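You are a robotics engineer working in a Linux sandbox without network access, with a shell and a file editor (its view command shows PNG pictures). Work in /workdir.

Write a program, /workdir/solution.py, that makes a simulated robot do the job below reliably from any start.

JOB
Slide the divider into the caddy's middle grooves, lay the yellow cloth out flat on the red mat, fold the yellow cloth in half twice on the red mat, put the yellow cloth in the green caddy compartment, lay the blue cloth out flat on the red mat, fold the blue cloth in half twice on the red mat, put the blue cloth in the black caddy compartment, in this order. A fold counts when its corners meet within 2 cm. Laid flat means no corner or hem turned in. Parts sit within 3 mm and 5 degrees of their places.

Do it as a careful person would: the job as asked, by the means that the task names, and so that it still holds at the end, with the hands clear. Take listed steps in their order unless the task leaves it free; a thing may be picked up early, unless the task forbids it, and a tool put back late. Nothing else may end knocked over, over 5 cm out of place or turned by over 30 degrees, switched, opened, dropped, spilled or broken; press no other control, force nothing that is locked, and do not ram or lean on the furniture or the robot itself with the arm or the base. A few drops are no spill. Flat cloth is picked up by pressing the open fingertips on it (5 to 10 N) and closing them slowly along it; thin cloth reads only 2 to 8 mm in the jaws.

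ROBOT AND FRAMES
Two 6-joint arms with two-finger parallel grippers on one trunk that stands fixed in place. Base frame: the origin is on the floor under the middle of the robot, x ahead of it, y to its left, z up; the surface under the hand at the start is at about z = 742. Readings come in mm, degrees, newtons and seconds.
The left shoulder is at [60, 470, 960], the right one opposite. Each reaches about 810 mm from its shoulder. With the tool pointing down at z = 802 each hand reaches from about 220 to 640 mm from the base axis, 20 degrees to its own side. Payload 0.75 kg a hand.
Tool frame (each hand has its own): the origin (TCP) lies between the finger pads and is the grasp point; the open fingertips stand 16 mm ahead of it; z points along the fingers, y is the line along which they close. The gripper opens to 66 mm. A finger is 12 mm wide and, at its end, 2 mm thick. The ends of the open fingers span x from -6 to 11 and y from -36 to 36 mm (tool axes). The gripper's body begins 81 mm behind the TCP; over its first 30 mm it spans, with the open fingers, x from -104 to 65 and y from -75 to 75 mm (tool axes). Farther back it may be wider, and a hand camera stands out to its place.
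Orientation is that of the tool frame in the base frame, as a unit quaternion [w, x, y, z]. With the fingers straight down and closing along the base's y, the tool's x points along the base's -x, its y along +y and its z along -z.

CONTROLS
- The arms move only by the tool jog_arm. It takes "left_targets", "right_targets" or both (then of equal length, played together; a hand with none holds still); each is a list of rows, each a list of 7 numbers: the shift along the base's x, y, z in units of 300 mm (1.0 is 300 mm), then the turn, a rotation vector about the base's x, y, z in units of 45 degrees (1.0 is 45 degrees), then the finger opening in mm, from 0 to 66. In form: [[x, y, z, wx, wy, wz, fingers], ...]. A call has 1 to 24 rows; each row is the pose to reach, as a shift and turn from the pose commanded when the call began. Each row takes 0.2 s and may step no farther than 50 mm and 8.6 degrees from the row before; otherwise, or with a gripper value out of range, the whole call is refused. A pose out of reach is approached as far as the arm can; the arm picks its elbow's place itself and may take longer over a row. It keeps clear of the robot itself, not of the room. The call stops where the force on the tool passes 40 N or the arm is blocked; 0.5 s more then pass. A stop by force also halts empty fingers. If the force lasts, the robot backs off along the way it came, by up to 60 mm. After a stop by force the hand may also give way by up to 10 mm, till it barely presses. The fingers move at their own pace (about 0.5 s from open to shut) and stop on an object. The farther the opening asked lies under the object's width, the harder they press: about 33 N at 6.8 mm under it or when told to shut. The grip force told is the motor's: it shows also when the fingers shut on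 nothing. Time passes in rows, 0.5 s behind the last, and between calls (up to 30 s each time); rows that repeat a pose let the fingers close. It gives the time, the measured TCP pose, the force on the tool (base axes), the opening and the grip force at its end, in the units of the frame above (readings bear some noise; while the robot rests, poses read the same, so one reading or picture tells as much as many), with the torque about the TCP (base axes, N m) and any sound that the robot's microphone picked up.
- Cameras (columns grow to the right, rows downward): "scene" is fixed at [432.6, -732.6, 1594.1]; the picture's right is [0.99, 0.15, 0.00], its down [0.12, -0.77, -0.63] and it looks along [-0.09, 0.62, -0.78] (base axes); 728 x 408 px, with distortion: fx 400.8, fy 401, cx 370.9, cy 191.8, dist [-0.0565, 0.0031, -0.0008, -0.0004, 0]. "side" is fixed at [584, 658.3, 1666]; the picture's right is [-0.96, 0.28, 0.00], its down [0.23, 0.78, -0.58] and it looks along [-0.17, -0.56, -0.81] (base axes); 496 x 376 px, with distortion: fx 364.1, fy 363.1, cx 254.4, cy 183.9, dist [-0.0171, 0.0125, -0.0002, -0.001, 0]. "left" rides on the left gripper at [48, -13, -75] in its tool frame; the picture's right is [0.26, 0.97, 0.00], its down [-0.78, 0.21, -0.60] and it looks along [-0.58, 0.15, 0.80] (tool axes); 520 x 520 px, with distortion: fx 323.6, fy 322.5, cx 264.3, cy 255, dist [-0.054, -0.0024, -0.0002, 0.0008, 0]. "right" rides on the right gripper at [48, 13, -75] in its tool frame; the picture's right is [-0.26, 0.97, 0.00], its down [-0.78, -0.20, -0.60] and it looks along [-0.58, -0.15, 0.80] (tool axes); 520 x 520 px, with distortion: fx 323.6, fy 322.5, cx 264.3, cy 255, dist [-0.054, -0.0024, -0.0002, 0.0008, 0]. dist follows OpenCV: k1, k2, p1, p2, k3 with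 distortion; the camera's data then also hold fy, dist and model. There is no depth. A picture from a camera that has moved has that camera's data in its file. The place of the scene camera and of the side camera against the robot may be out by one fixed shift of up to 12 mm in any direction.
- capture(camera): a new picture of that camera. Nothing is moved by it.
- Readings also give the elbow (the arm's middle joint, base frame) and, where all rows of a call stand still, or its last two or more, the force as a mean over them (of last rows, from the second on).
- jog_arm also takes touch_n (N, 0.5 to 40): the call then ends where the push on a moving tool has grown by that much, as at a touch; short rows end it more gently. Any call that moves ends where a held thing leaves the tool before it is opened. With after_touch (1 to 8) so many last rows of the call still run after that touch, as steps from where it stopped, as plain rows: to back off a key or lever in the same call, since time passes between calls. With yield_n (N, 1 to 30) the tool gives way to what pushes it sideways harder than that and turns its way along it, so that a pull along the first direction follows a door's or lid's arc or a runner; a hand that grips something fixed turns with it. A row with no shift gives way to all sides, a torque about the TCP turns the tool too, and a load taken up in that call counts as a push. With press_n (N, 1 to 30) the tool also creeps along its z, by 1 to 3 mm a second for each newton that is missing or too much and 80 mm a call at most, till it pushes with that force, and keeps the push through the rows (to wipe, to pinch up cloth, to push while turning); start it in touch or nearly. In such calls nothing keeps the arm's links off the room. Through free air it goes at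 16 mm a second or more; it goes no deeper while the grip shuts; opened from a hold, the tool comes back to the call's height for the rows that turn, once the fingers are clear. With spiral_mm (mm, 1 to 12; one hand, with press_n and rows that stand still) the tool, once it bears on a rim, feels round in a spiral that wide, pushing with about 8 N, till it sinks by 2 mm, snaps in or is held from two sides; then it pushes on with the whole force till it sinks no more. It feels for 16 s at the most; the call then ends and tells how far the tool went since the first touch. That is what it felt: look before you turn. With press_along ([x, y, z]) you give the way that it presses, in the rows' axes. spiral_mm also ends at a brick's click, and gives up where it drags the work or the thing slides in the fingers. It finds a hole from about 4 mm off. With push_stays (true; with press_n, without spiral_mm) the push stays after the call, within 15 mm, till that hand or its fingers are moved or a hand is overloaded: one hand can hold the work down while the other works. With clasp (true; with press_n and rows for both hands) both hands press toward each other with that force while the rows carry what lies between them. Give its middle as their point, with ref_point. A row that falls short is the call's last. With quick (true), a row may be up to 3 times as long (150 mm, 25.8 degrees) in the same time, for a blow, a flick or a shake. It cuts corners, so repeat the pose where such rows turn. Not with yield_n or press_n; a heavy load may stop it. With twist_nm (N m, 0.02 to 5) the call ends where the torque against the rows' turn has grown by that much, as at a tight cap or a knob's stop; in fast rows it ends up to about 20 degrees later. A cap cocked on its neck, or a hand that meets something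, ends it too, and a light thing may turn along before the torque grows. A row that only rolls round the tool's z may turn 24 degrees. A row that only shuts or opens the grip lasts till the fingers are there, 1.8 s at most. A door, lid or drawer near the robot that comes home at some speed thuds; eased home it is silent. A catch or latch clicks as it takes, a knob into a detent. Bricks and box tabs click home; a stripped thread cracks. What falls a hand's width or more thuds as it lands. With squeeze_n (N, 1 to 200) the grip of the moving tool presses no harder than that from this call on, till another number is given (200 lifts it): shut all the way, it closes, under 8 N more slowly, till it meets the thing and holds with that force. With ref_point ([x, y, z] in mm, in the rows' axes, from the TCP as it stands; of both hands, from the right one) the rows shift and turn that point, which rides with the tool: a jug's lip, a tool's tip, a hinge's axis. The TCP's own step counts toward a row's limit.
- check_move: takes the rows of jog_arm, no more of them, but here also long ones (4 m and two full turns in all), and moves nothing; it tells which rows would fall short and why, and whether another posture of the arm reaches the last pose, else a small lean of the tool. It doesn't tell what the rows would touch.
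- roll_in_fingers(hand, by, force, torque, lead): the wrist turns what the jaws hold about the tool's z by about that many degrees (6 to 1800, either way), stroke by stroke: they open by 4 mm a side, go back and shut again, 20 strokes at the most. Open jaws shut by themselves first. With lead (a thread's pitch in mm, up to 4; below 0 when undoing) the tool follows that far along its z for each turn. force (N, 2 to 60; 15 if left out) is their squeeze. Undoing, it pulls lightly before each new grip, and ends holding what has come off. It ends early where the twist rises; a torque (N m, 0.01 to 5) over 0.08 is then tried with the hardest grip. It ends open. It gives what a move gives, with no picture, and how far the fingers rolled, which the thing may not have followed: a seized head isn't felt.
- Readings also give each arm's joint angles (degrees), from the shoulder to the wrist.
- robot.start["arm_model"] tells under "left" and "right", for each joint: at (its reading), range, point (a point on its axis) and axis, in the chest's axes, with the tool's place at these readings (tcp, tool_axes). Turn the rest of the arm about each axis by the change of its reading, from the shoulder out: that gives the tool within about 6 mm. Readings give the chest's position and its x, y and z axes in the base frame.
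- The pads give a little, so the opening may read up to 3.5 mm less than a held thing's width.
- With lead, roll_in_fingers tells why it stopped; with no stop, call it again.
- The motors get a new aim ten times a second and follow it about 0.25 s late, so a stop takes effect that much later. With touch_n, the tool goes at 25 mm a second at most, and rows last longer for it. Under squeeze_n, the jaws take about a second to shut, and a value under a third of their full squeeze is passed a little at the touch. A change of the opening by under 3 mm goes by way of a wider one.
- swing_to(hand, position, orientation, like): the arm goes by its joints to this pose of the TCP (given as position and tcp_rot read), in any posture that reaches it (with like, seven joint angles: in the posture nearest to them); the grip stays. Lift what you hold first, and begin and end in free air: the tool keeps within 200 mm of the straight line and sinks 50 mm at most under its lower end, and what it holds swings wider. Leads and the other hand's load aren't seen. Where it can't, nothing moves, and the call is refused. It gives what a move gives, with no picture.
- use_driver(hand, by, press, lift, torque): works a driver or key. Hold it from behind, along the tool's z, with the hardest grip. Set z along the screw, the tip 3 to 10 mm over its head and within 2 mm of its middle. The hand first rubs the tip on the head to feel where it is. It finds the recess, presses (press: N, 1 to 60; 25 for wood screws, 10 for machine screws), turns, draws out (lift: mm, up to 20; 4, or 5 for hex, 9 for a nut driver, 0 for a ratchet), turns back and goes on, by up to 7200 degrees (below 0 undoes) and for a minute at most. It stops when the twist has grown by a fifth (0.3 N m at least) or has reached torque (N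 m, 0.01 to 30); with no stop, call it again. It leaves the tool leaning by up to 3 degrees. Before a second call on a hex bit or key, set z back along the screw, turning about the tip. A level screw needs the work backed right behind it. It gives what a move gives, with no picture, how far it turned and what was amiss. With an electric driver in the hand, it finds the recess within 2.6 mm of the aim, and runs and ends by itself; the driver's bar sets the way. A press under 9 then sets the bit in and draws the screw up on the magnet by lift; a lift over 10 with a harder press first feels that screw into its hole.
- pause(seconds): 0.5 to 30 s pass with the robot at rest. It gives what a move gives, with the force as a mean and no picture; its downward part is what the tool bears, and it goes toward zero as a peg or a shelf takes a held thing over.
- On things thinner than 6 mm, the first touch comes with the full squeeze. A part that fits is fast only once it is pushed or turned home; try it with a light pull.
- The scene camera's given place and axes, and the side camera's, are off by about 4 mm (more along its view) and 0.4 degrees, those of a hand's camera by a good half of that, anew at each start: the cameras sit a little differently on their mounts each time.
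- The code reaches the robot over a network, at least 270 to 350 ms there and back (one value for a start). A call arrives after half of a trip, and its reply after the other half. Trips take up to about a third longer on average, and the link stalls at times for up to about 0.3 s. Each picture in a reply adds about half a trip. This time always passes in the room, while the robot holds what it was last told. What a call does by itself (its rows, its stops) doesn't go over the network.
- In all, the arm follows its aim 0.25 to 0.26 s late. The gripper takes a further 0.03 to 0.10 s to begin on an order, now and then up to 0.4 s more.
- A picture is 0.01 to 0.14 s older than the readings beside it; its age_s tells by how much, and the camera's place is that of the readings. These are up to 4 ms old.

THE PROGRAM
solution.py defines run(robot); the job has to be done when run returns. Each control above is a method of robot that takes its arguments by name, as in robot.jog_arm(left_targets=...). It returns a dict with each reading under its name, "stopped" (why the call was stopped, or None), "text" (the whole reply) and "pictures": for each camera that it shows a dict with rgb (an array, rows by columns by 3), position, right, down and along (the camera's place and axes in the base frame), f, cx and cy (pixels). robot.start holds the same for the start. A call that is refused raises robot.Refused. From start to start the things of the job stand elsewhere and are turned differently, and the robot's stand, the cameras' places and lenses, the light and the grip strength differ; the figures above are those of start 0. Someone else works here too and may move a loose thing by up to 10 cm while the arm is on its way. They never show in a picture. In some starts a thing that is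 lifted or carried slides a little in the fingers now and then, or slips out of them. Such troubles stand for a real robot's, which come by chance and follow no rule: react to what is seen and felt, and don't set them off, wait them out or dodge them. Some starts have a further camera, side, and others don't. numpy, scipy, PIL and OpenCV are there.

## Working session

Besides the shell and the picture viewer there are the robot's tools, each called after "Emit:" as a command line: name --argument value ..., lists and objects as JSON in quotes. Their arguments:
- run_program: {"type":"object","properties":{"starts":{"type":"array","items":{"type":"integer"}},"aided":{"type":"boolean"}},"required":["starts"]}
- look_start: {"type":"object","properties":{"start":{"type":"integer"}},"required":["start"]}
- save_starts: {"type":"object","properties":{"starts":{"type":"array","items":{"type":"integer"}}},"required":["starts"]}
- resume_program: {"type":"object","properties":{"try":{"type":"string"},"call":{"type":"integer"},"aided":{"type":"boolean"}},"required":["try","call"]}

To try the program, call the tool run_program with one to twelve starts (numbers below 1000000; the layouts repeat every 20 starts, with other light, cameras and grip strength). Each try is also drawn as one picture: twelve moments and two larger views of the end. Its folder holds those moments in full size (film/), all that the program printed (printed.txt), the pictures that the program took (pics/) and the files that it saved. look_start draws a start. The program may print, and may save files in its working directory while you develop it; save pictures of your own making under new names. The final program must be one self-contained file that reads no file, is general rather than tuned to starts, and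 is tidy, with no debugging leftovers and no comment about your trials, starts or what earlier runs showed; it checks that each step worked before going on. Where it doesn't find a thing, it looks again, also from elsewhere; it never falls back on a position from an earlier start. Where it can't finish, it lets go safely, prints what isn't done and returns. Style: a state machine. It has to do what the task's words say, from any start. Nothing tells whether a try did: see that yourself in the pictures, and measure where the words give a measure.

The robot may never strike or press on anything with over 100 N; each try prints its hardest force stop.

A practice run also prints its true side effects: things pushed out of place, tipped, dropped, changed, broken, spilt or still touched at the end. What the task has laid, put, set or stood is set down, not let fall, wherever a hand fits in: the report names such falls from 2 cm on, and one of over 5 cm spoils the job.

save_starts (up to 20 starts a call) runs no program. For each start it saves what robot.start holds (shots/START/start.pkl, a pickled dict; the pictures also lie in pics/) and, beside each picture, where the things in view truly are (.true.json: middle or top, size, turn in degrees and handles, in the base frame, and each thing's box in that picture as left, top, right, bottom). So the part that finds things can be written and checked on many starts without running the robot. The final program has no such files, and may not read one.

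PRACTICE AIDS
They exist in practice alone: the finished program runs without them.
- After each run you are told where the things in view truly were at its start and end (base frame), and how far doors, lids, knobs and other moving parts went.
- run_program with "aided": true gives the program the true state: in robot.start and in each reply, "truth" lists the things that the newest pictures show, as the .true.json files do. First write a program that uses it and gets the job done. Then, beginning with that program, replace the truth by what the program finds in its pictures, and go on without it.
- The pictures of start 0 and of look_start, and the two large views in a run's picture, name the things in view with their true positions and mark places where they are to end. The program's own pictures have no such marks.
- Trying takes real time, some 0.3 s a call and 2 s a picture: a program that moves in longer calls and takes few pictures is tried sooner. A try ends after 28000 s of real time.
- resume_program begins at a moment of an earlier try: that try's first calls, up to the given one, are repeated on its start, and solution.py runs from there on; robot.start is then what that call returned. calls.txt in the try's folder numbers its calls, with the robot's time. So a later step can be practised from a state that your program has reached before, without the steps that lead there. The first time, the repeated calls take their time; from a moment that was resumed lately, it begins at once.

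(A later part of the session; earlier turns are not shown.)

```bash
cd /workdir && cat src/f_cloth_job.py
```

```text
# ---------------------------------------------------------------- the work on one cloth

PINCH_TRIES = ((0.3, 7), (1.3, 10), (-1.0, 10))


def lookout(rig, mat, hand, x=10, y=205, z=1025, yaw=127):
    """A pose high on the hand's own side of the mat, its camera looking inward."""
    side = SIDE[hand]
    return rig.arms[hand].leaning(at(mat.world([x, y * side]), z), mat.yaw - yaw * side, grip=OPEN)


class ClothJob(Machine):
    FIRST = "inspect"
    LIMITS = dict(inspect=70, search=5, fetch=5, take_any=16, draw_out=30, take_tail=44, take_neighbour=24, smooth=18,
                  unroll=18, pull=18, comb=24, turn_out=18, fold_once=8, check_once=8, bare_hem=14, take_hem=16,
                  take_crease=10, fold_twice=8, check_twice=40, tidy=30, peel=8, take_packet=18, stow=6, check_stowed=20)
    PACKET = np.array([392.0, -42.0])
    CORNER_CARE = ("comb", "comb", "turn_out", "comb", "turn_out", "comb", "turn_out", "comb")

    def __init__(self, rig, mat, caddy, colour, side):
        self.rig, self.mat, self.caddy, self.colour, self.side = rig, mat, caddy, colour, side
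        self.views, self.chart = [], None
        self.missed = []
        self.holder, self.last, self.smoothed, self.slid, self.bared = None, None, 0, 0, 0
        self.cornered, self.drawn, self.crease, self.hem_pinch = False, 0, None, None
        self.tended = np.zeros(4, int)
        self.lies, self.two_layers, self.tidied, self.fumbled, self.stray = {}, 0.0, 0, 0, None
        self.lane = mat.origin[1] / 2

    @property
    def compartment(self):
        return self.caddy.world([self.side * Caddy.COMPARTMENT, 0])

    @property
    def turns_over(self):
        """Whether the packet has to be turned over for its open side to lie toward the divider."""
        return self.compartment[0] < self.caddy.origin[0]

    # -- looking

    def see(self, poses, fixed=False):
        for hand in poses:
            self.rig.untangle(hand)
        self.rig.move(poses)
        self.views = [self.rig.look(hand, self.mat) for hand in poses]
        self.views += [self.rig.look(camera) for camera in self.rig.fixed if fixed]
        self.chart = Chart(self.mat, self.colour, self.views)
        return self.chart.area > 3000

    def see_mat(self):
        return self.see({hand: lookout(self.rig, self.mat, hand) for hand in HANDS})

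    def see_packet(self):
        place = Frame(self.PACKET, self.mat.yaw)
        return self.see({hand: lookout(self.rig, place, hand, 0, 150, 930, 90) for hand in HANDS})

    def is_on_mat(self):
        return (np.abs(self.mat.local(self.chart.outline()[0])) < MAT_HALF + 3).all()

    def is_spread(self):
        """Whether the cloth lies flat on the mat, the tips of its corners apart."""
        quad = Quad(self.chart)
        return (self.is_on_mat() and quad.free > 0.85 and quad.sides.min() > CLOTH - 8
                and self.chart.area > 0.975 * CLOTH ** 2 and quad.missing.max() < 20 and quad.wavy < 8)

    def best_corner(self, hand, cost, reach=38):
        def total(corner):
            return corner.doubt + cost(corner) + 1.5 * sum(length(corner.tip - tip) < 25 for tip in self.missed)

        corners = [corner for corner in self.chart.corners(reach)
                   if corner_pinch(self.rig, hand, corner, corner.inward, OPEN, 0) is not None]
        return min(corners, key=total, default=None)

    def near_corners(self):
        """The two ends of the hem nearest to the robot, if the cloth lies mostly open."""
        if self.chart.area < 0.56 * CLOTH ** 2:
            return None
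        corners = self.chart.corners()
        ends = {hand: min(corners, key=lambda corner: length(corner.tip - spot) + 4 * corner.doubt)
                for hand, spot in zip(HANDS, Quad(self.chart).corners)}
        return ends if 200 < length(ends["left"].tip - ends["right"].tip) < CLOTH + 35 else None

    # -- taking hold

    def take(self, corners, closings, opening, turn_by, depth):
        """Pinch corners, aiming again from just above them. Gives whether all are held."""
        rig, hands = self.rig, list(corners)

        def aim(hand, attempt):
            corner = corners[hand]
            closing = closings[hand] if attempt < 2 else left_of(closings[hand]) + closings[hand]
            pose = corner_pinch(rig, hand, corner, closing, opening, turn_by, depth + 5 * attempt)
            if pose and length(pose.lean) > 8:
                return corner_pinch(rig, hand, corner, closing, opening, turn_by, depth + 5 * attempt + 4) or pose
            return pose

        def spaced(poses):
            return apart(rig, poses) if len(poses) > 1 else poses

        for attempt, (tilt, press) in enumerate(PINCH_TRIES):
            aims = {hand: aim(hand, attempt) for hand in corners}
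            if None in aims.values() or rig.move({hand: viewing(pose) for hand, pose in spaced(aims).items()}):
                break
            closer = Chart(self.mat, self.colour, self.views + [rig.look(hand, self.mat) for hand in corners])
            if closer.area < 3000:
                break
            for hand, corner in corners.items():
                again = min(closer.corners(corner.reach), default=corner,
                            key=lambda other: length(other.tip - corner.tip) + 4 * other.doubt)
                corners[hand] = again if length(again.tip - corner.tip) < (40 if attempt else 25) else corner
            if any(np.linalg.norm(closer.outline()[0] - corner.tip, axis=1).min() > 15 for corner in corners.values()):
                break
            aims = spaced({hand: aim(hand, attempt) or pose for hand, pose in aims.items()})
            self.lies.update({hand: heading(corner.inward) - aims[hand].yaw for hand, corner in corners.items()})
            if pinch(rig, {hand: tilted(pose, toward(rig.arms[hand].radial(pose.tip)), tilt)
                           for hand, pose in aims.items()}, press=press):
                self.missed = []
                return True
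            corners = {hand: corner for hand, corner in corners.items() if not rig.holds(hand)}
            unpinch(rig, dict.fromkeys(corners, np.zeros(2)), opening)
        self.missed += [corner.tip for corner in corners.values()]
        let_go(rig, [hand for hand in hands if rig.holds(hand)], opening)
        return False

    def take_along_hem(self, hand, corner, opening, turn_by, depth):
        longer = max(corner.runs, key=lambda end: length(end - corner.tip))
        return self.take({hand: corner}, {hand: unit(longer - corner.tip)}, opening, turn_by, depth)

    def start_again(self):
        let_go(self.rig, [hand for hand in HANDS if self.rig.arms[hand].grip == 0], OPEN, MAT_Z + 18)
        return "inspect"

    # -- states

    def inspect(self):
        if not (self.see_mat() and self.is_on_mat()):
            self.views += [self.rig.look(camera) for camera in self.rig.fixed]
            rough = Chart(self.mat, self.colour, self.views)
            x, y = self.mat.local(rough.middle) if rough.area > 3000 else (30, 320)
            self.chart = rough
            if y > 150:
                self.see({"left": lookout(self.rig, self.mat, "left", x - 20, y + 60, 1025, 90)}, fixed=True)
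            if self.chart.area < 3000:
                return "search"
        last, self.last, share = self.last, None, self.chart.area / CLOTH ** 2
        if self.is_spread():
            worst = self.worst_corner()
            return "fold_once" if worst is None else self.CORNER_CARE[self.tended[worst]]
        if last == "smooth" and share > 0.7:
            return "unroll"
        if last in ("unroll", "corner") and share > 0.88:
            return "pull"
        if last == "pull" and share > 0.93 and self.slid < 2:
            return "unroll"
        return "smooth" if self.smoothed < 4 and self.near_corners() else "take_any"

    def search(self):
        """Look for the cloth farther off, on both sides."""
        rig = self.rig
        x, y = 90 * toward(135 * self.visits["search"]) + [0, 340]
        if self.see({"left": lookout(rig, self.mat, "left", x, y, 1060, 70)}, fixed=True):
            return "fetch"
        caddy, self.views = see_caddy(rig, self.mat, self.caddy, self.visits["search"] - 1)
        self.caddy = caddy or self.caddy
        self.chart = Chart(self.caddy, self.colour, self.views, Caddy.FLOOR + 3)
        return "fetch" if self.chart.area > 3000 else "inspect"

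    def fetch(self):
        """Pinch the cloth wherever there is room for the fingers, and bring it to the middle of the mat."""
        rig, chart = self.rig, self.chart
        spots = chart.mat.world(np.argwhere(chart.mask) + chart.LOW)
        local = np.abs(self.caddy.local(spots))
        room = np.minimum(np.abs((Caddy.HALF - local).min(axis=1)), np.where(local[:, 1] < 140, local[:, 0], 99))
        depth = ndimage.distance_transform_edt(chart.mask)[chart.mask]
        spot = spots[np.argmax(np.minimum(depth, 45) - 3 * np.maximum(45 - room, 0) - spots[:, 0] / 50)]
        hand = "left" if self.mat.local(spot)[1] > 0 else "right"
        pose = pinch_at(rig, hand, spot, toward(rig.arms[hand].radial(spot) + 90), PINCH + 8, z=Caddy.FLOOR + 4)
        if pose and not rig.move({hand: pose.but(by=120 * UP)}) and pinch(rig, {hand: pose}, press=9):
            far, near = self.mat.world([20, -SIDE[hand] * 20]), self.mat.world([-60, SIDE[hand] * 70])
            rig.move({hand: [Pose(at(xy, z), pose.yaw, grip=0) for xy, z in
                             ((spot, 1080), (far, 1080), (far, 950), (near, 790))]}, step=36)
        return self.start_again()

    def take_any(self):
        """Take the corner that looks most like a true one, lying flat."""
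        self.holder = "left" if self.mat.local(self.chart.middle)[1] > 30 else "right"

        points = self.chart.outline()[0]

        def cost(corner):
            """A point with the whole diagonal behind it is a true corner, whatever its shape."""
            sure = np.linalg.norm(points - corner.tip, axis=1).max() > 1.2 * CLOTH
            hem = min(max(length(end - corner.tip) for end in corner.runs), 100)
            return length(corner.tip - self.mat.origin) / 200 - hem / 100 - sure * (0.8 * corner.doubt + 1)

        corner = self.best_corner(self.holder, cost, 17)
        if corner is None:
            return "fetch"
        self.smoothed, self.drawn, self.cornered = 0, 0, False
        turn_by = wrap(heading(np.subtract(*self.trail())) - heading(corner.inward))
        face_down = 180 * (abs(turn_by) > 163)
        if not self.take_along_hem(self.holder, corner, PINCH, wrap(turn_by + face_down), 12):
            return "inspect"
        self.lies[self.holder] += face_down
        return "draw_out"

    def trail(self):
        """Where the holding hand begins and ends when it draws the cloth out."""
        side, y = SIDE[self.holder], 0.6 * self.mat.origin[1]
        return np.array([265, y - side * 170]), np.array([620, y + side * 130])

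    def draw_out(self):
        """Let the cloth hang from one hand and draw it over the mat, so that a corner trails behind."""
        rig, hand, (start, end) = self.rig, self.holder, self.trail()
        now, radial = rig.pose(hand), rig.arms[hand].radial((start + end) / 2)
        yaw = heading(start - end) - self.lies[hand] + (0, 30, -30)[self.drawn % 3]
        yaw = radial + np.clip(wrap(yaw - radial), -140, 140)
        hang = 400 if self.cornered or self.drawn % 2 == 0 else 300
        here = now.tip[:2]
        way = [Pose(at(here, 980), now.yaw, grip=0), Pose(at((here + start) / 2, 1215), yaw, grip=0),
               Pose(at(start, 1215), yaw, grip=0)]
        fall = [Pose(at(start + share * (end - start), MAT_Z + height), yaw, grip=0)
                for share, height in ((0.1, hang + 18), (0.75, 0.6 * hang), (1, 108))]
        self.drawn += 1
        ways = {hand: way, OTHER[hand]: rig.way_aside(OTHER[hand])[1:] if rig.pose(OTHER[hand]).tip[2] > 880 else
                rig.way_aside(OTHER[hand])}
        if rig.move(ways):
            return self.start_again()
        if self.visits["draw_out"] > 1:
            shake(rig, hand)
        rig.pause(3.5)
        return self.start_again() if rig.move({hand: fall}, step=32) or not rig.holds(hand) else "take_tail"

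    def tail(self):
        """The point of the cloth that lies farthest from the holding hand, and the way to it."""
        points, anchor = self.chart.outline()[0], self.rig.pose(self.holder).tip[:2]
        end = points[np.linalg.norm(points - anchor, axis=1).argmax()]
        return end, end - anchor

    def take_tail(self):
        """Take the trailing corner if it lies flat. Held by two opposite corners, the cloth is laid as a triangle."""
        rig, hand, anchor = self.rig, OTHER[self.holder], self.rig.pose(self.holder).tip[:2]
        spot = np.array([0.62, 0.38]) @ self.trail()

        def cost(corner):
            return (length(self.tail()[1]) - length(corner.tip - anchor)) / 15

        for distance in (350, 300):
            if not self.see({hand: rig.arms[hand].aiming(at(spot, MAT_Z), -SIDE[hand] * 130, 8, distance)}, fixed=True):
                return self.start_again()
            spot = self.tail()[0]
            if self.views[0].inside(self.views[0].project(at(spot, MAT_Z)), 45).all():
                break
        corner, farthest = self.best_corner(hand, cost), length(self.tail()[1])
        bearable = 9 if farthest > (328 if self.visits["take_tail"] == 1 else 305) else 0.7 + 0.6 * self.drawn
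        if corner is None or corner.doubt + cost(corner) > bearable or len(self.missed) > 1:
            self.missed = []
            return "draw_out" if self.drawn < (4 if farthest > 250 else 2) else self.start_again()
        nearer = min(corner.edges, key=lambda edge: edge[0])
        if not self.take({hand: corner}, {hand: nearer}, PINCH, -SIDE[hand] * 100, 14):
            return "take_tail"
        opposite = farthest > (270 if self.cornered else 290)
        if opposite and not lay(rig, (282, self.mat.origin[1] + 20), 90, held_gap(rig) + 10, 205, 320):
            return self.start_again()
        let_go(rig, [self.holder], OPEN, MAT_Z + (4 if opposite else 20))
        self.holder, self.cornered, self.drawn = hand, True, 0
        return "take_neighbour" if opposite else "draw_out"

    def take_neighbour(self):
        """Take the trailing tip, which is a corner next to the held one, and lay the cloth open."""
        hand, anchor = OTHER[self.holder], self.rig.pose(self.holder).tip[:2]
        if not self.see({hand: lookout(self.rig, self.mat, hand, 30, 130, 1010, 110)}, fixed=True):
            return self.start_again()

        def outer_hem(corner):
            return max(corner.runs, key=lambda end: unit(end - corner.tip) @ unit(corner.tip - anchor)) - corner.tip

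        def cost(corner):
            fits = corner.tip[0] - anchor[0] > 150 and 200 < length(corner.tip - anchor) < CLOTH + 10
            return (length(outer_hem(corner)) < 90) * 0.7 + (not fits) * 9 - (corner.tip[0] - anchor[0] - 200) / 100
< truncated lines 283-322 >
...nce)
        poses, shifts = {}, {}
        for hand in HANDS:
            k = np.argmax(SIDE[hand] * tips[:, 1])
            inside = along * (1 - 2 * k)
            shifts[hand] = (distance + np.clip(ahead.max() - ahead[k] - 15, 0, 45)) * outward - 8 * inside + [0, aside]
            poses[hand] = wiping(self.rig, hand, tips[k] + 22 * inside - 15 * outward, shifts[hand])
        sweep(self.rig, poses, shifts)

    def unroll(self):
        """Slide the cloth away from its tucked hem, which clings to the mat and rolls out."""
        room = 640 - self.chart.outline()[0][:, 0].max()
        self.slide_by_side(2, max(min(2 * self.shortfall() + 10, room), 20))
        self.last, self.slid = "unroll", self.slid + 1
        return "inspect"

    def pull(self):
        """Slide the cloth back, which draws the last wrinkles out."""
        reaches = self.chart.outline()[0][:, 0]
        wanted = max(2 * self.shortfall() + 10, reaches.max() - self.mat.origin[0] - MAT_HALF[0] + 30)
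        self.slide_by_side(0, max(min(wanted, reaches.min() - 265), 20))
        self.last = "pull"
        return "inspect"

    def worst_corner(self):
        """The number of the spread cloth's corner that most needs turning out, or None."""
        excess = Quad(self.chart).missing - np.select([self.tended == 0, self.tended < len(self.CORNER_CARE)], [6.5, 8.5], 99)
        return int(excess.argmax()) if excess.max() > 0 else None

    def tend_corner(self):
        """The hand for the worst corner, the place where its tip belongs, the way inward, and how much is missing."""
        quad, worst = Quad(self.chart), self.worst_corner()
        self.last = "corner"
        self.tended[worst] += 1
        corner = quad.corners[worst]
        return "right" if worst in (1, 2) else "left", corner, unit(self.chart.middle - corner), quad.missing[worst]

    def comb(self):
        """Lay down a corner that curls up: skim outward over it, and press on its tip."""
        rig, (hand, corner, inward, _) = self.rig, self.tend_corner()
        pose = pinch_at(rig, hand, corner + 5 * inward, inward, 3.0)
        if pose and touch_down(rig, {hand: pose}, {hand: 3 * inward}, (30, 15, 6, 0)):
            rig.jog({hand: [rig.read(hand)] * 12}, press_n=8, press_along=DOWN)
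        lift_off(rig, [hand])
        return "inspect"

    def turn_out(self):
        """Free a corner that is folded under or over: roll it inward, then draw its tip back out."""
        rig, (hand, corner, inward, missing) = self.rig, self.tend_corner()
        pose = wiping(rig, hand, corner + (missing + 6) * inward, 28 * inward)
        sweep(rig, {hand: pose}, {hand: 28 * inward})
        if pose and self.see({hand: viewing(pose).but(grip=OPEN)}):
            points = self.chart.outline()[0]
            front = points[points @ inward < (points @ inward).min() + 3]
            spot = front.mean(axis=0) + max(np.ptp(front @ left_of(inward)) / 2 - 8, 4) * inward
            shift = corner - 12 * inward - spot
            sweep(rig, {hand: wiping(rig, hand, spot, shift)}, {hand: shift}, rest=8)
        return "inspect"

    def look_closer(self, poses):
        """Look from just above some pinches. Gives whether the cloth still lies as before."""
        rig = self.rig
        if rig.move({hand: [pose.but(by=at((0, SIDE[hand] * max(0, 130 - SIDE[hand] * pose.tip[1]) * (len(poses) - 1)), 150)),
                            pose.but(by=100 * UP)] for hand, pose in poses.items()}):
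            return False
        views = [rig.look(hand, self.mat) for hand in poses]
        stayed = not Chart(self.mat, self.colour, views).has_left(self.chart)
        self.views += views
        self.chart = Chart(self.mat, self.colour, self.views)
        return stayed and self.chart.area > 3000

    def pinch_surely(self, poses, nudge=(0, 0), thickest=7):
        """Pinch, and pinch again a little farther on with a hand that has missed. Gives whether all hold."""
        rig = self.rig
        for attempt, (tilt, press) in enumerate(PINCH_TRIES):
            pinch(rig, {hand: tilted(pose.but(by=attempt * at(nudge, 0)), toward(rig.arms[hand].radial(pose.tip)), tilt)
                        for hand, pose in poses.items()}, press=press)
            poses = {hand: pose for hand, pose in poses.items() if not (rig.holds(hand) and rig.opening(hand) < thickest)}
            if not poses:
                return True
            unpinch(rig, dict.fromkeys(poses, np.zeros(2)), PINCH)
        return False

    def fold_once(self):
        """Lift the cloth by the ends of its middle line, and lay the hanging halves down together."""
        rig = self.rig

        def aim():
            _, right, _, left = Quad(self.chart).middles
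            inward = unit(left - right)
            poses = {hand: line_pinch(rig, hand, end + 1.5 * left_of(inward) - 12 * SIDE[hand] * inward, -SIDE[hand] * inward)
                     for hand, end in zip(HANDS, (left, right))}
            return None if None in poses.values() else poses

        poses = aim()
        if poses is None:
            self.last = "unroll"
            return "pull"
        if not (self.look_closer(poses) and self.pinch_surely(aim() or poses)
                and lay(rig, (430, 80), 0, held_gap(rig) + 18, 124, 185, (20, 0))):
            return self.start_again()
        let_go(rig, HANDS, 22, MAT_Z + 11, (0, 14))
        self.bared = 0
        return "check_once"

    def check_once(self):
        if not self.see_mat():
            return "inspect"
        shape = Folded(self.chart)
        if shape.sides[::2].max() > 200 or shape.sides[1::2].min() < 250:
            return "inspect"
        met = shape.sides[::2].max() < 160 and 280 < shape.sides[1] < CLOTH + 15 and self.chart.area < 46800
        return "bare_hem" if met else "peel"

    def hem(self):
        """The middle of the halved cloth's open side, and the way from there to the middle of its crease."""
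        _, hem, _, crease = Folded(self.chart).middles
        return hem, unit(crease - hem)

    def bare_hem(self):
        """Slide the middle of the upper hem back a little, so that the lower one can be pinched."""
        hem, inward = self.hem()
        self.crease = Folded(self.chart).middles[3]
        pose = line_pinch(self.rig, "right", hem + 2.5 * left_of(inward) + (22 + 8 * self.bared) * inward, inward)
        sweep(self.rig, {"right": pose and pose.but(grip=PINCH)}, {"right": (18 if self.bared else 21) * inward})
        self.bared += 1
        return "take_hem"

    def take_hem(self):
        """Pinch the lower hem and lift it a little, to see that no cloth stays on the mat under it."""
        rig, before = self.rig, self.hem()[0]

        def aim():
            hem, inward = self.hem()
            return line_pinch(rig, "right", hem - 1.5 * inward + 2.5 * left_of(inward), inward)

        pose = aim()
        if pose is None or not self.look_closer({"right": pose}):
            return "check_once"
        pose, (hem, inward) = aim() or pose, self.hem()
        if (hem - before) @ inward > 9 and self.bared < 3:
            return "bare_hem"
        if self.pinch_surely({"right": pose}, 2 * inward):
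            now = self.hem_pinch = rig.pose("right")
            for _ in range(2):
                rig.move({"right": now.but(lean=29 * inward).with_tip_at(at(now.tip[:2] + 8 * inward, MAT_Z + 36))}, step=15)
            under = hem + np.moveaxis(np.mgrid[6:30, -10:10], 0, -1) @ [inward, left_of(inward)]
            seen = rig.look("right").colours_at(np.dstack([under, np.full(under.shape[:2], MAT_Z)]))
            left = ((seen.bright > 12) & ~seen.is_shaded_mat()).sum() / max((seen.bright > 12).sum(), 1)
            if rig.holds("right") and left < 0.25:
                return "take_crease"
        return self.put_hem_back()

    def put_hem_back(self):
        if self.rig.arms["right"].grip == 0:
            self.rig.move({"right": self.hem_pinch}, step=15)
            unpinch(self.rig, {"right": np.zeros(2)}, PINCH)
        return "check_once" if self.bared < 3 else "peel"

    def take_crease(self):
        """Pinch the ridge that the lifted hem raises in the crease, at its very edge, where both layers are one."""
        rig, held = self.rig, self.rig.pose("right")
        inward = unit(held.tip[:2] - self.crease)

        def aim(depth, lean):
            points, across = self.chart.outline()[0] - self.crease, left_of(inward)
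            edge = np.mean([points[np.linalg.norm(points - side * across, axis=1).argmin()] @ inward for side in (20, -20)])
            pose = line_pinch(rig, "left", self.crease + (edge + depth) * inward - 1.5 * across, inward, camera_inside=True)
            pose = pose and pose.but(grip=40.0, lean=max(pose.lean, lean * inward, key=length)).with_tip_at(pose.tip)
            return pose and apart(rig, {"left": pose, "right": held}, ["left"])["left"]

        for depth, thinnest in ((-0.5, 0.9), (2, 0.9), (4.5, 0.6), (7, 0.6)):
            pose = aim(depth, 14)
            if pose is None or rig.move({"left": [pose.but(by=at(-away * inward, height))
                                                  for away, height in ((120, 140), (30, 100))]}):
                break
            closer = Chart(self.mat, self.colour, [rig.look("left", self.mat)])
            self.chart = closer if closer.area > 300 else self.chart
            if pinch(rig, {"left": aim(depth, 7) or pose}) and thinnest < rig.opening("left") < 9:
                return "fold_twice"
            let_go(rig, ["left"], 40)
        return self.put_hem_back()

    def fold_twice(self):
        """Lift the halved cloth by the ends of its middle line, and lay it down as before."""
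        self.two_layers, self.tidied, self.fumbled = self.rig.opening("right"), 0, 0
        if not lay(self.rig, self.PACKET + [74, 0], 90, 156, 124, -220, (10, 10)):
            return self.start_again()
        let_go(self.rig, HANDS, 22, MAT_Z + 12, (14, 0))
        return "check_twice"

    def corner_gap(self, tip, floor):
        """Look closely at the packet's tip where the corners meet. Gives how far the top one lies from it."""
        rig, shape = self.rig, Folded(self.chart)
        spot, arm = at(shape.tips[tip], floor + 5), rig.arms["right"]
        sight = heading(self.chart.middle - spot[:2])
        yaw = arm.radial(spot) + np.clip(sight - arm.radial(spot), -135, 135)
        rig.move({"right": arm.aiming(spot + at(28 * toward(sight + 52), 0), yaw, 38 if floor == MAT_Z else 34, 190, sight)})
        offset = shape.top_corner(rig.look("right"), tip, floor + 5)
        self.stray = spot[:2] + offset + 30 * toward(sight), -offset, floor
        return length(offset)

    def check_twice(self):
        if not self.see_packet():
            return "inspect"
        if Folded(self.chart).sides.max() > 161 + 3 * self.tidied or not 19000 < self.chart.area < 25200:
            return "peel"
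        gap = self.corner_gap(1, MAT_Z)
        if gap < 12 + 2 * self.tidied:
            return "take_packet"
        return "tidy" if gap < 27 and self.tidied < 3 else "peel"

    def tidy(self):
        """Slide the packet's top layer until its corner lies on the others."""
        spot, shift, floor = self.stray
        pose = pinch_at(self.rig, "right", spot, toward(90), 12.0, z=floor + 4)
        if pose and not self.rig.move({"right": pose.but(by=90 * UP)}):
            sweep(self.rig, {"right": pose}, {"right": shift})
        self.tidied += 1
        return "check_twice" if floor == MAT_Z else "check_stowed"

    def peel(self):
        """Take a badly folded cloth by its top corner, to open it again."""
        if not self.see_mat():
            return "inspect"
        spot = Folded(self.chart).tips[1]
        corner = self.best_corner("right", lambda corner: length(corner.tip - spot) / 15)
        if corner is None or not self.take({"right": corner}, {"right": toward(0)}, PINCH, 0, 32):
            return "inspect"
        self.holder, self.cornered, self.drawn, self.smoothed = "right", True, 0, 0
        return "draw_out"

    def take_packet(self):
        """Pinch all four layers at the middle of the last crease."""
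        rig, shape = self.rig, Folded(self.chart)
        rig.park("left")
        self.caddy = see_caddy(rig, self.mat, self.caddy)[0] or self.caddy
        edge, inward = shape.middles[2], shape.inwards[2]
        pose = edge_pinch(rig, "right", edge, inward, 27, 4, 140 if self.turns_over else -90)
        if pose is None or rig.move({"right": viewing(pose)}):
            return "peel"
        if Chart(self.mat, self.colour, [rig.look("right", self.mat)]).has_left(self.chart):
            return "check_twice"
        self.lies["right"] = heading(inward) - pose.yaw
        if (pinch(rig, {"right": pose}, {"right": inward * (pose.grip / 2 + 4)}, 3)
                and rig.opening("right") > 1.25 + self.two_layers / 2):
            return "stow"
        let_go(rig, ["right"], 30, MAT_Z + 8, -20 * inward)
        self.fumbled += 1
        return "check_twice" if self.fumbled < 3 else "peel"

    def stow(self):
        """Let the packet hang, and lay it into the compartment over the near wall."""
        rig, now, way = self.rig, self.rig.pose("right"), toward(-90 + wrap(self.caddy.yaw, 180))
        inward, facing = toward(now.yaw + self.lies["right"]), way if self.turns_over else -way
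        turn_by = wrap(heading(facing) - heading(inward))
        roll = now.lean @ left_of(inward)

        def station(along, height, tilt=0):
            tip = at(self.compartment + along * way, Caddy.FLOOR + height)
            return Pose(tip, now.yaw + turn_by, roll * left_of(facing) - tilt * way, 0).with_tip_at(tip)

        rise = [now.but(lean=roll * left_of(inward)).with_tip_at(now.tip + at(inward * shift, height))
                for shift, height in ((25, 90), (50, 190))]
        stopped = rig.move({"right": rise + [station(-120, 190)]}, step=34) or rig.move({"right": station(-120, 175)}, rest=3)
        if rig.holds("right") and not stopped:
            rig.move({"right": [station(-120, 145), station(-65, 122), station(0, 60, 10), station(40, 24, 20),
                                station(56, 14, 20)]}, step=22)
        let_go(rig, ["right"], 26, Caddy.FLOOR + 12 if rig.holds("right") else np.inf, 8 * way)
        self.tidied = 0
        return "check_stowed"

    def check_stowed(self):
        rig = self.rig
        rig.move({"right": [rig.pose("right").but(by=60 * UP, grip=OPEN),
                            rig.arms["right"].aiming(at(self.compartment + [0, 25], Caddy.FLOOR), -90, -2, 370)]})
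        self.views = [rig.look("right")]
        self.chart = Chart(self.caddy, self.colour, self.views, Caddy.FLOOR + 4)
        if self.chart.area < 3000:
            return "inspect"
        if Folded(self.chart).sides.max() > 175 or self.chart.area < 17000:
            return "fetch"
        return "done" if self.tidied > 2 or self.corner_gap(3 if self.turns_over else 0, Caddy.FLOOR) < 16 else "tidy"
```

View /workdir/runs/033_start259/film.png

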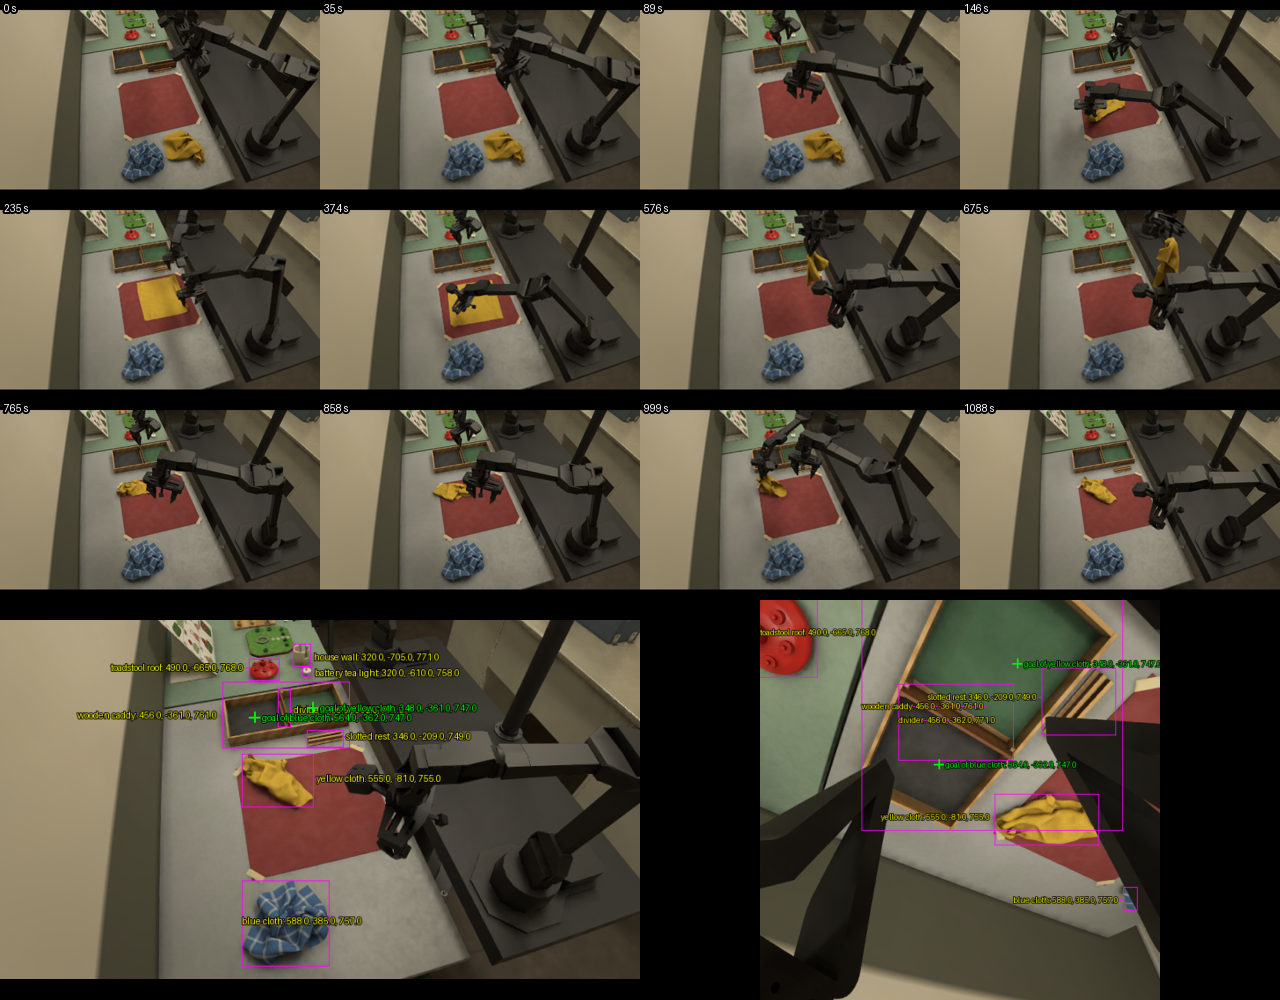

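```bash
cd /workdir && sed -n 280,325p src/f_cloth_job.py; cat src/e1_handling.py; cat dev/show.py
```

```text
        def cost(corner):
            fits = corner.tip[0] - anchor[0] > 150 and 200 < length(corner.tip - anchor) < CLOTH + 10
            return (length(outer_hem(corner)) < 90) * 0.7 + (not fits) * 9 - (corner.tip[0] - anchor[0] - 200) / 100

        corner = self.best_corner(hand, cost)
        if corner is None or corner.doubt + cost(corner) > 5 or len(self.missed) > 2:
            self.missed = []
            return "draw_out"
        turn_by = wrap(90 - heading(SIDE[hand] * (corner.tip - anchor)))
        if not (self.take({hand: corner}, {hand: unit(outer_hem(corner))}, PINCH, turn_by, 14)
                if length(outer_hem(corner)) >= 90 else self.take_along_hem(hand, corner, PINCH, turn_by, 14)):
            return "take_neighbour"
        lay(self.rig, (598, self.lane), 90, np.clip(held_gap(self.rig), CLOTH - 76, CLOTH - 24), 255, -345)
        self.smoothed = 0
        return self.start_again()

    def smooth(self):
        """Lift the cloth by its near hem and draw it flat."""
        corners = self.near_corners()
        hem = corners["left"].tip - corners["right"].tip
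        self.smoothed += 1
        if not self.take(corners, dict.fromkeys(HANDS, left_of(unit(hem))), PINCH, wrap(90 - heading(hem)), 10):
            return "inspect"
        if not lay(self.rig, (284, self.lane), 90, held_gap(self.rig) + 6, 240, 330):
            return self.start_again()
        let_go(self.rig, HANDS, PINCH + 12)
        self.last, self.slid, self.tended = "smooth", 0, np.zeros(4, int)
        return "inspect"

    def shortfall(self):
        """By how much the cloth is shorter than it should be from its near hem to its far one."""
        quad = Quad(self.chart)
        lines = np.linspace(quad.corners[0], quad.corners[1], 31)[1:-1]
        steps = np.arange(-40, 360)[:, None] * unit(quad.middles[2] - quad.middles[0])
        return CLOTH - min(self.chart.covers(start + steps).sum() for start in lines[1:-1])

    def slide_by_side(self, side, distance):
        """Slide the cloth by two of its corners, outward over the side between them, squaring it up on the way."""
        shape = Folded(self.chart)
        outward, tips = -shape.inwards[side], shape.tips[[side, side + 1]]
        along, ahead = left_of(outward), tips[:, 0] * np.sign(outward[0])
        astray = self.lane - (tips + distance * outward)[:, 1].mean()
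        aside = np.clip(astray - np.clip(astray, -12, 12), -0.4 * distance, 0.4 * distance)
        poses, shifts = {}, {}
        for hand in HANDS:
            k = np.argmax(SIDE[hand] * tips[:, 1])


# ---------------------------------------------------------------- pinching and laying cloth

CLOTH = 296.0
PINCH = 48.0
DOWN = [0, 0, -1]


def pinch_at(rig, hand, xy, closing, opening, turn_by=0.0, z=MAT_Z):
    """The pose for a pinch there that leaves the wrist room to turn by so much, or None."""
    arm = rig.arms[hand]
    liked = arm.radial(xy) - np.clip(turn_by / 2, -70, 70)
    off = wrap(heading(closing) + 90 - liked, 180)
    for yaw in (liked + off, liked + off - math.copysign(180, off)):
        pose = arm.leaning(at(xy, z + 1), yaw, level=True, grip=opening)
        if pose and arm.within_turn(xy, yaw) == yaw and (
                not rig.holds(OTHER[hand]) or rig.clearance({hand: pose}) > 5):
            return pose
    return None


def tilted(pose, way, degrees):
    """The pose with the fingertip on that side lower than the other."""
    closing = unit(pose.matrix[:2, 1])
    return pose.but(lean=pose.lean - degrees * closing * np.sign(closing @ way)).with_tip_at(pose.tip)


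def edge_pinch(rig, hand, edge, inward, bite, tilt, turn_by=0.0):
    """A pinch with one fingertip on the mat, which takes all the layers at an edge, or None."""
    opening = bite + 13
    pose = pinch_at(rig, hand, edge + inward * (bite - opening / 2), inward, opening, turn_by)
    if pose is None:
        return None
    arm, pose = rig.arms[hand], tilted(pose, -inward, tilt)
    way = left_of(inward) * np.sign(left_of(inward) @ toward(arm.radial(edge)))
    return pose.but(lean=pose.lean + (arm.least_lean(arm.read_of(pose), way, 20) or 0) * way).with_tip_at(pose.tip)


def corner_pinch(rig, hand, corner, closing, opening, turn_by, depth=12.0):
    """A pinch so deep inside a corner, along a hem or the diagonal, as near to a direction as the arm can do it."""
    angle = math.radians(np.clip(corner.angle, 20, 170))
    choices = [(corner.tip + corner.inward * depth * min(1 / math.sin(angle / 2), 2.0), corner.inward)]
    for k, hem in enumerate(corner.edges):
        inside = left_of(hem) * (1 - 2 * k)
        choices.append((corner.tip + depth * inside + hem * (depth + np.clip(depth / math.tan(angle), 0, 18)), hem))
    poses = (pinch_at(rig, hand, outer + way * opening / 2, way, opening, turn_by)
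             for outer, way in sorted(choices, key=lambda choice: -abs(choice[1] @ closing)))
    return next((pose for pose in poses if pose is not None), None)


def viewing(pose):
    """The pose drawn back so that its camera sees the place of the pinch."""
    return pose.but(by=pose.matrix @ [25, 0, -115])


def apart(rig, poses, free=HANDS):
    """Two hands' poses, the free ones leaning about their level fingertips until the grippers are clear of each other."""
    for lean in range(0, 32, 2):
        leaning = dict(poses)
        for hand in free:
            pose, way = poses[hand], toward(poses[hand].yaw)
            way = way * np.sign(way @ (poses[OTHER[hand]].tip - pose.tip)[:2])
            leaning[hand] = pose.but(lean=pose.lean + lean * way).with_tip_at(pose.tip)
        if rig.clearance(leaning) > 18:
            break
    return leaning


def line_pinch(rig, hand, spot, inward, camera_inside=False):
    """A pinch across a line at one of its ends, or None."""
    arm, tip = rig.arms[hand], at(spot, MAT_Z + 1)
    pose = Pose(tip, heading(inward) + 180 * camera_inside, grip=PINCH).with_tip_at(tip)
    lean = arm.least_lean(arm.read_of(pose), inward, 38)
    if lean is None:
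        return None
    return pose.but(lean=(lean + min(lean, 2)) * inward).with_tip_at(tip + at(inward, 0.3) * min(lean, 5))


def touch_down(rig, poses, slopes=None, heights=(38, 19, 0)):
    """Glide the fingertips onto the cloth. No joint turns back on the way, so each stretch makes up for the last one's lag."""
    outs = {hand: toward(rig.arms[hand].radial(pose.tip)) for hand, pose in poses.items()}
    slopes = slopes or {hand: 0.3 * (out + SIDE[hand] * left_of(out)) for hand, out in outs.items()}
    for height in heights:
        ways = {hand: [pose.but(by=at(height * slopes[hand], height))] for hand, pose in poses.items()}
        if height == heights[0]:
            ways = {hand: [way[0].but(by=at(22 * unit(slopes[hand]), 52))] + way for hand, way in ways.items()}
        if rig.move(ways, step=30 if height == heights[0] else 7):
            return False
        if any(length((rig.pose(hand).tip - way[-1].tip)[:2]) > 20 for hand, way in ways.items()):
            return False
    return True


def lift_off(rig, hands, height=70):
    rig.move({hand: rig.pose(hand).but(by=height * UP) for hand in hands})


def pressed_lag(rig, hand, shift):
    """By how much pressing fingertips stay behind in a shift: only the turn of the whole arm lags."""
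    sideways = toward(rig.arms[hand].radial(rig.pose(hand).position) + 90)
    return 14 * sideways * np.clip(sideways @ shift / 6, -1, 1)


def wiping(rig, hand, spot, shift):
    """The pose of shut fingertips at a spot, from which they can slide by a shift, or None."""
    outermost = max(spot, spot + shift, key=lambda xy: length(xy - rig.arms[hand].shoulder[:2]))
    pose = rig.arms[hand].leaning(at(outermost, MAT_Z + 1), -SIDE[hand] * 60, grip=3.0)
    return pose and pose.with_tip_at(at(spot, MAT_Z + 1))


def sweep(rig, poses, shifts, rest=3):
    """Press the fingertips on the cloth and slide them, which takes its top layer along."""
    if None in poses.values():
        return
    if touch_down(rig, poses):
        count = max(math.ceil(max(map(length, shifts.values())) / 9), 4)
        steps = [(0, 0)] * rest + [(k / count, min(k / 2, 1)) for k in range(1, count + 1)] + [(1, 1), (1, 0.3)]
        rig.jog({hand: [rig.read(hand).but(by=at(share * shift + lead * pressed_lag(rig, hand, shift), 0))
                        for share, lead in steps] for hand, shift in shifts.items()}, press_n=4, press_along=DOWN)
    lift_off(rig, poses)


def pinch(rig, poses, shifts=None, press=7):
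    """Press the open fingertips on the cloth and close them, shifting meanwhile. Gives whether all hold it."""
    if not touch_down(rig, poses):
        return False
    rows = {}
    for hand, pose in poses.items():
        shift = (shifts or {}).get(hand, np.zeros(2))
        lag = pressed_lag(rig, hand, shift)
        rows[hand] = [rig.read(hand).but(grip=pose.grip * (1 - share), by=at(share * shift + min(3 * share, 1) * lag, 0))
                      for share in np.r_[np.zeros(6), np.arange(1, 7) / 6, 1, 1]]
    rig.jog(rows, press_n=press, press_along=DOWN, squeeze_n=40)
    if any(rig.opening(hand) > 7 for hand in poses):
        rig.jog({hand: [rig.read(hand)] * 2 for hand in poses}, press_n=7, press_along=DOWN)
    for _ in range(2):
        slack = [hand for hand in poses if rig.opening(hand) > (5 if rig.squeeze(hand) > 15 else 0.6)]
        if slack:
            rig.jog({hand: [rig.read(hand).but(grip=grip) for grip in (rig.opening(hand) + 1.5, 0, 0)] for hand in slack})
    return all(map(rig.holds, poses))


def unpinch(rig, shifts, opening):
    """Open the fingers while they press and slide, which draws the pinched ridge flat, and lift them."""
    shares = (0, 0, 0.2, 0.4, 0.6, 0.8, 1, 1)
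    rig.jog({hand: [rig.read(hand).but(grip=opening * share, by=at(shift * share, 0)) for share in shares]
             for hand, shift in shifts.items()}, press_n=6, press_along=DOWN)
    lift_off(rig, shifts, 50)


def shake(rig, hand):
    """Shake the folds out of a hanging cloth."""
    heights = 80, 80, -40, 80, 80, -40, 80, 80, -40, 80, 0, 0
    rig.jog({hand: [rig.read(hand).but(by=height * UP) for height in heights]}, quick=True)


def held_gap(rig):
    return length(rig.pose("left").tip - rig.pose("right").tip)


def lay(rig, end, chord, span, hang, travel, tilts=(0, 0)):
    """Let the cloth hang between both hands, and lay it down by drawing it along to an end.

    The line from the right hand to the left turns to the heading chord. A travel above zero goes
    to the left of that line. The hem lands on a gentle slope, so that it trails. The fingers tilt
    back by the first angle on a way toward their shoulder, else by the second. Gives whether both
    hands still hold.
    """
    now = {hand: rig.pose(hand) for hand in HANDS}
    line = (now["left"].tip - now["right"].tip)[:2]
    middle = now["right"].tip[:2] + line / 2
    turn_by = wrap(chord - heading(line))
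    path = travel * toward(chord + 90)
    start = end - path

    def poses(spot, height, gap, turned=1, tilted_by=0):
        pair = {}
        for hand, arm in rig.arms.items():
            tip = at(spot + SIDE[hand] * gap / 2 * toward(heading(line) + turned * turn_by), MAT_Z + height)
            back = tilted_by * tilts[int(path @ toward(arm.radial(tip)) >= 0)] * unit(path)
            pair[hand] = Pose(tip, arm.within_turn(tip, now[hand].yaw + turned * turn_by), -back, 0).with_tip_at(tip)
        return apart(rig, pair)

    rise = [poses(middle, 100, np.clip(length(line), span - 25, span) - 6, 0.1),
            poses((middle + start) / 2, hang + 60, span - 8, 0.7), poses(start, hang + 35, span - 6)]
    fall = [poses(start + share * path, height, span - 4, tilted_by=share)
            for share, height in ((1 - (hang - 50) / abs(travel), hang - 40), (1, 7 + hang / 30))]
    for pairs, step, rest in ((rise, 40, 2), (fall, 20 + hang / 18, 0)):
        if rig.move({hand: [pair[hand] for pair in pairs] for hand in HANDS}, step, rest) or not all(map(rig.holds, HANDS)):
            return False
    return True


def let_go(rig, hands, opening, z=MAT_Z + 4, away=(0.0, 0.0)):
    """Bring the fingertips down to a height, open them, and draw them out of the cloth."""
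    ways = {}
    for hand in hands:
        now = rig.pose(hand)
        upright = now.but(lean=(0, 0)) if now.tip[2] > z + 60 and rig.clearance({}) > 90 else now
        down = upright.with_tip_at(at(now.tip, min(z, now.tip[2])))
        opened = down.but(grip=opening)
        ways[hand] = [down, opened, opened, opened.but(by=at(away, 0) - 20 * down.matrix[:, 2]),
                      opened.but(by=at(away, 30) - 45 * down.matrix[:, 2])]
    if ways and rig.move(ways, step=36):
        rig.jog({hand: [rig.read(hand).but(grip=opening, by=height * UP) for height in (0, 0, 0, 25, 50)] for hand in hands})
import sys; sys.path.insert(0,'/workdir/dev')
from lib import *
def pics(run, pats, cams=None, half=330, centre=(450,20,880)):
    out=[]
    for k,p,r in caps(run):
        if any(re.search(t, r['tag']) for t in pats) and (cams is None or k in cams):
            im=p['rgb'][:,:,::-1].copy()
            if k in('scene','side'):
                u,v=proj(p,[centre])[0]; h=int(half*p['f']/np.linalg.norm(np.array(centre)-p['position']))
                im=cv2.getRectSubPix(im,(2*h,2*h),(float(u),float(v))); im=cv2.resize(im,(520,520),interpolation=cv2.INTER_CUBIC)
            cv2.putText(im,'%s %s %s'%(run.split('start')[-1],k[:2],r['tag']),(5,28),0,0.95,(0,255,0),2)
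            out.append(im)
    return out
import re
if __name__=='__main__':
    ims=[]
    for k in eval(sys.argv[2]):
        ims+=pics('/workdir/runs/%s_start%d'%(sys.argv[1],k),sys.argv[3].split(','),sys.argv[6].split(',') if len(sys.argv)>6 else None)
    grid(ims,int(sys.argv[4]),'/workdir/pics/o.png',int(sys.argv[5]))
```

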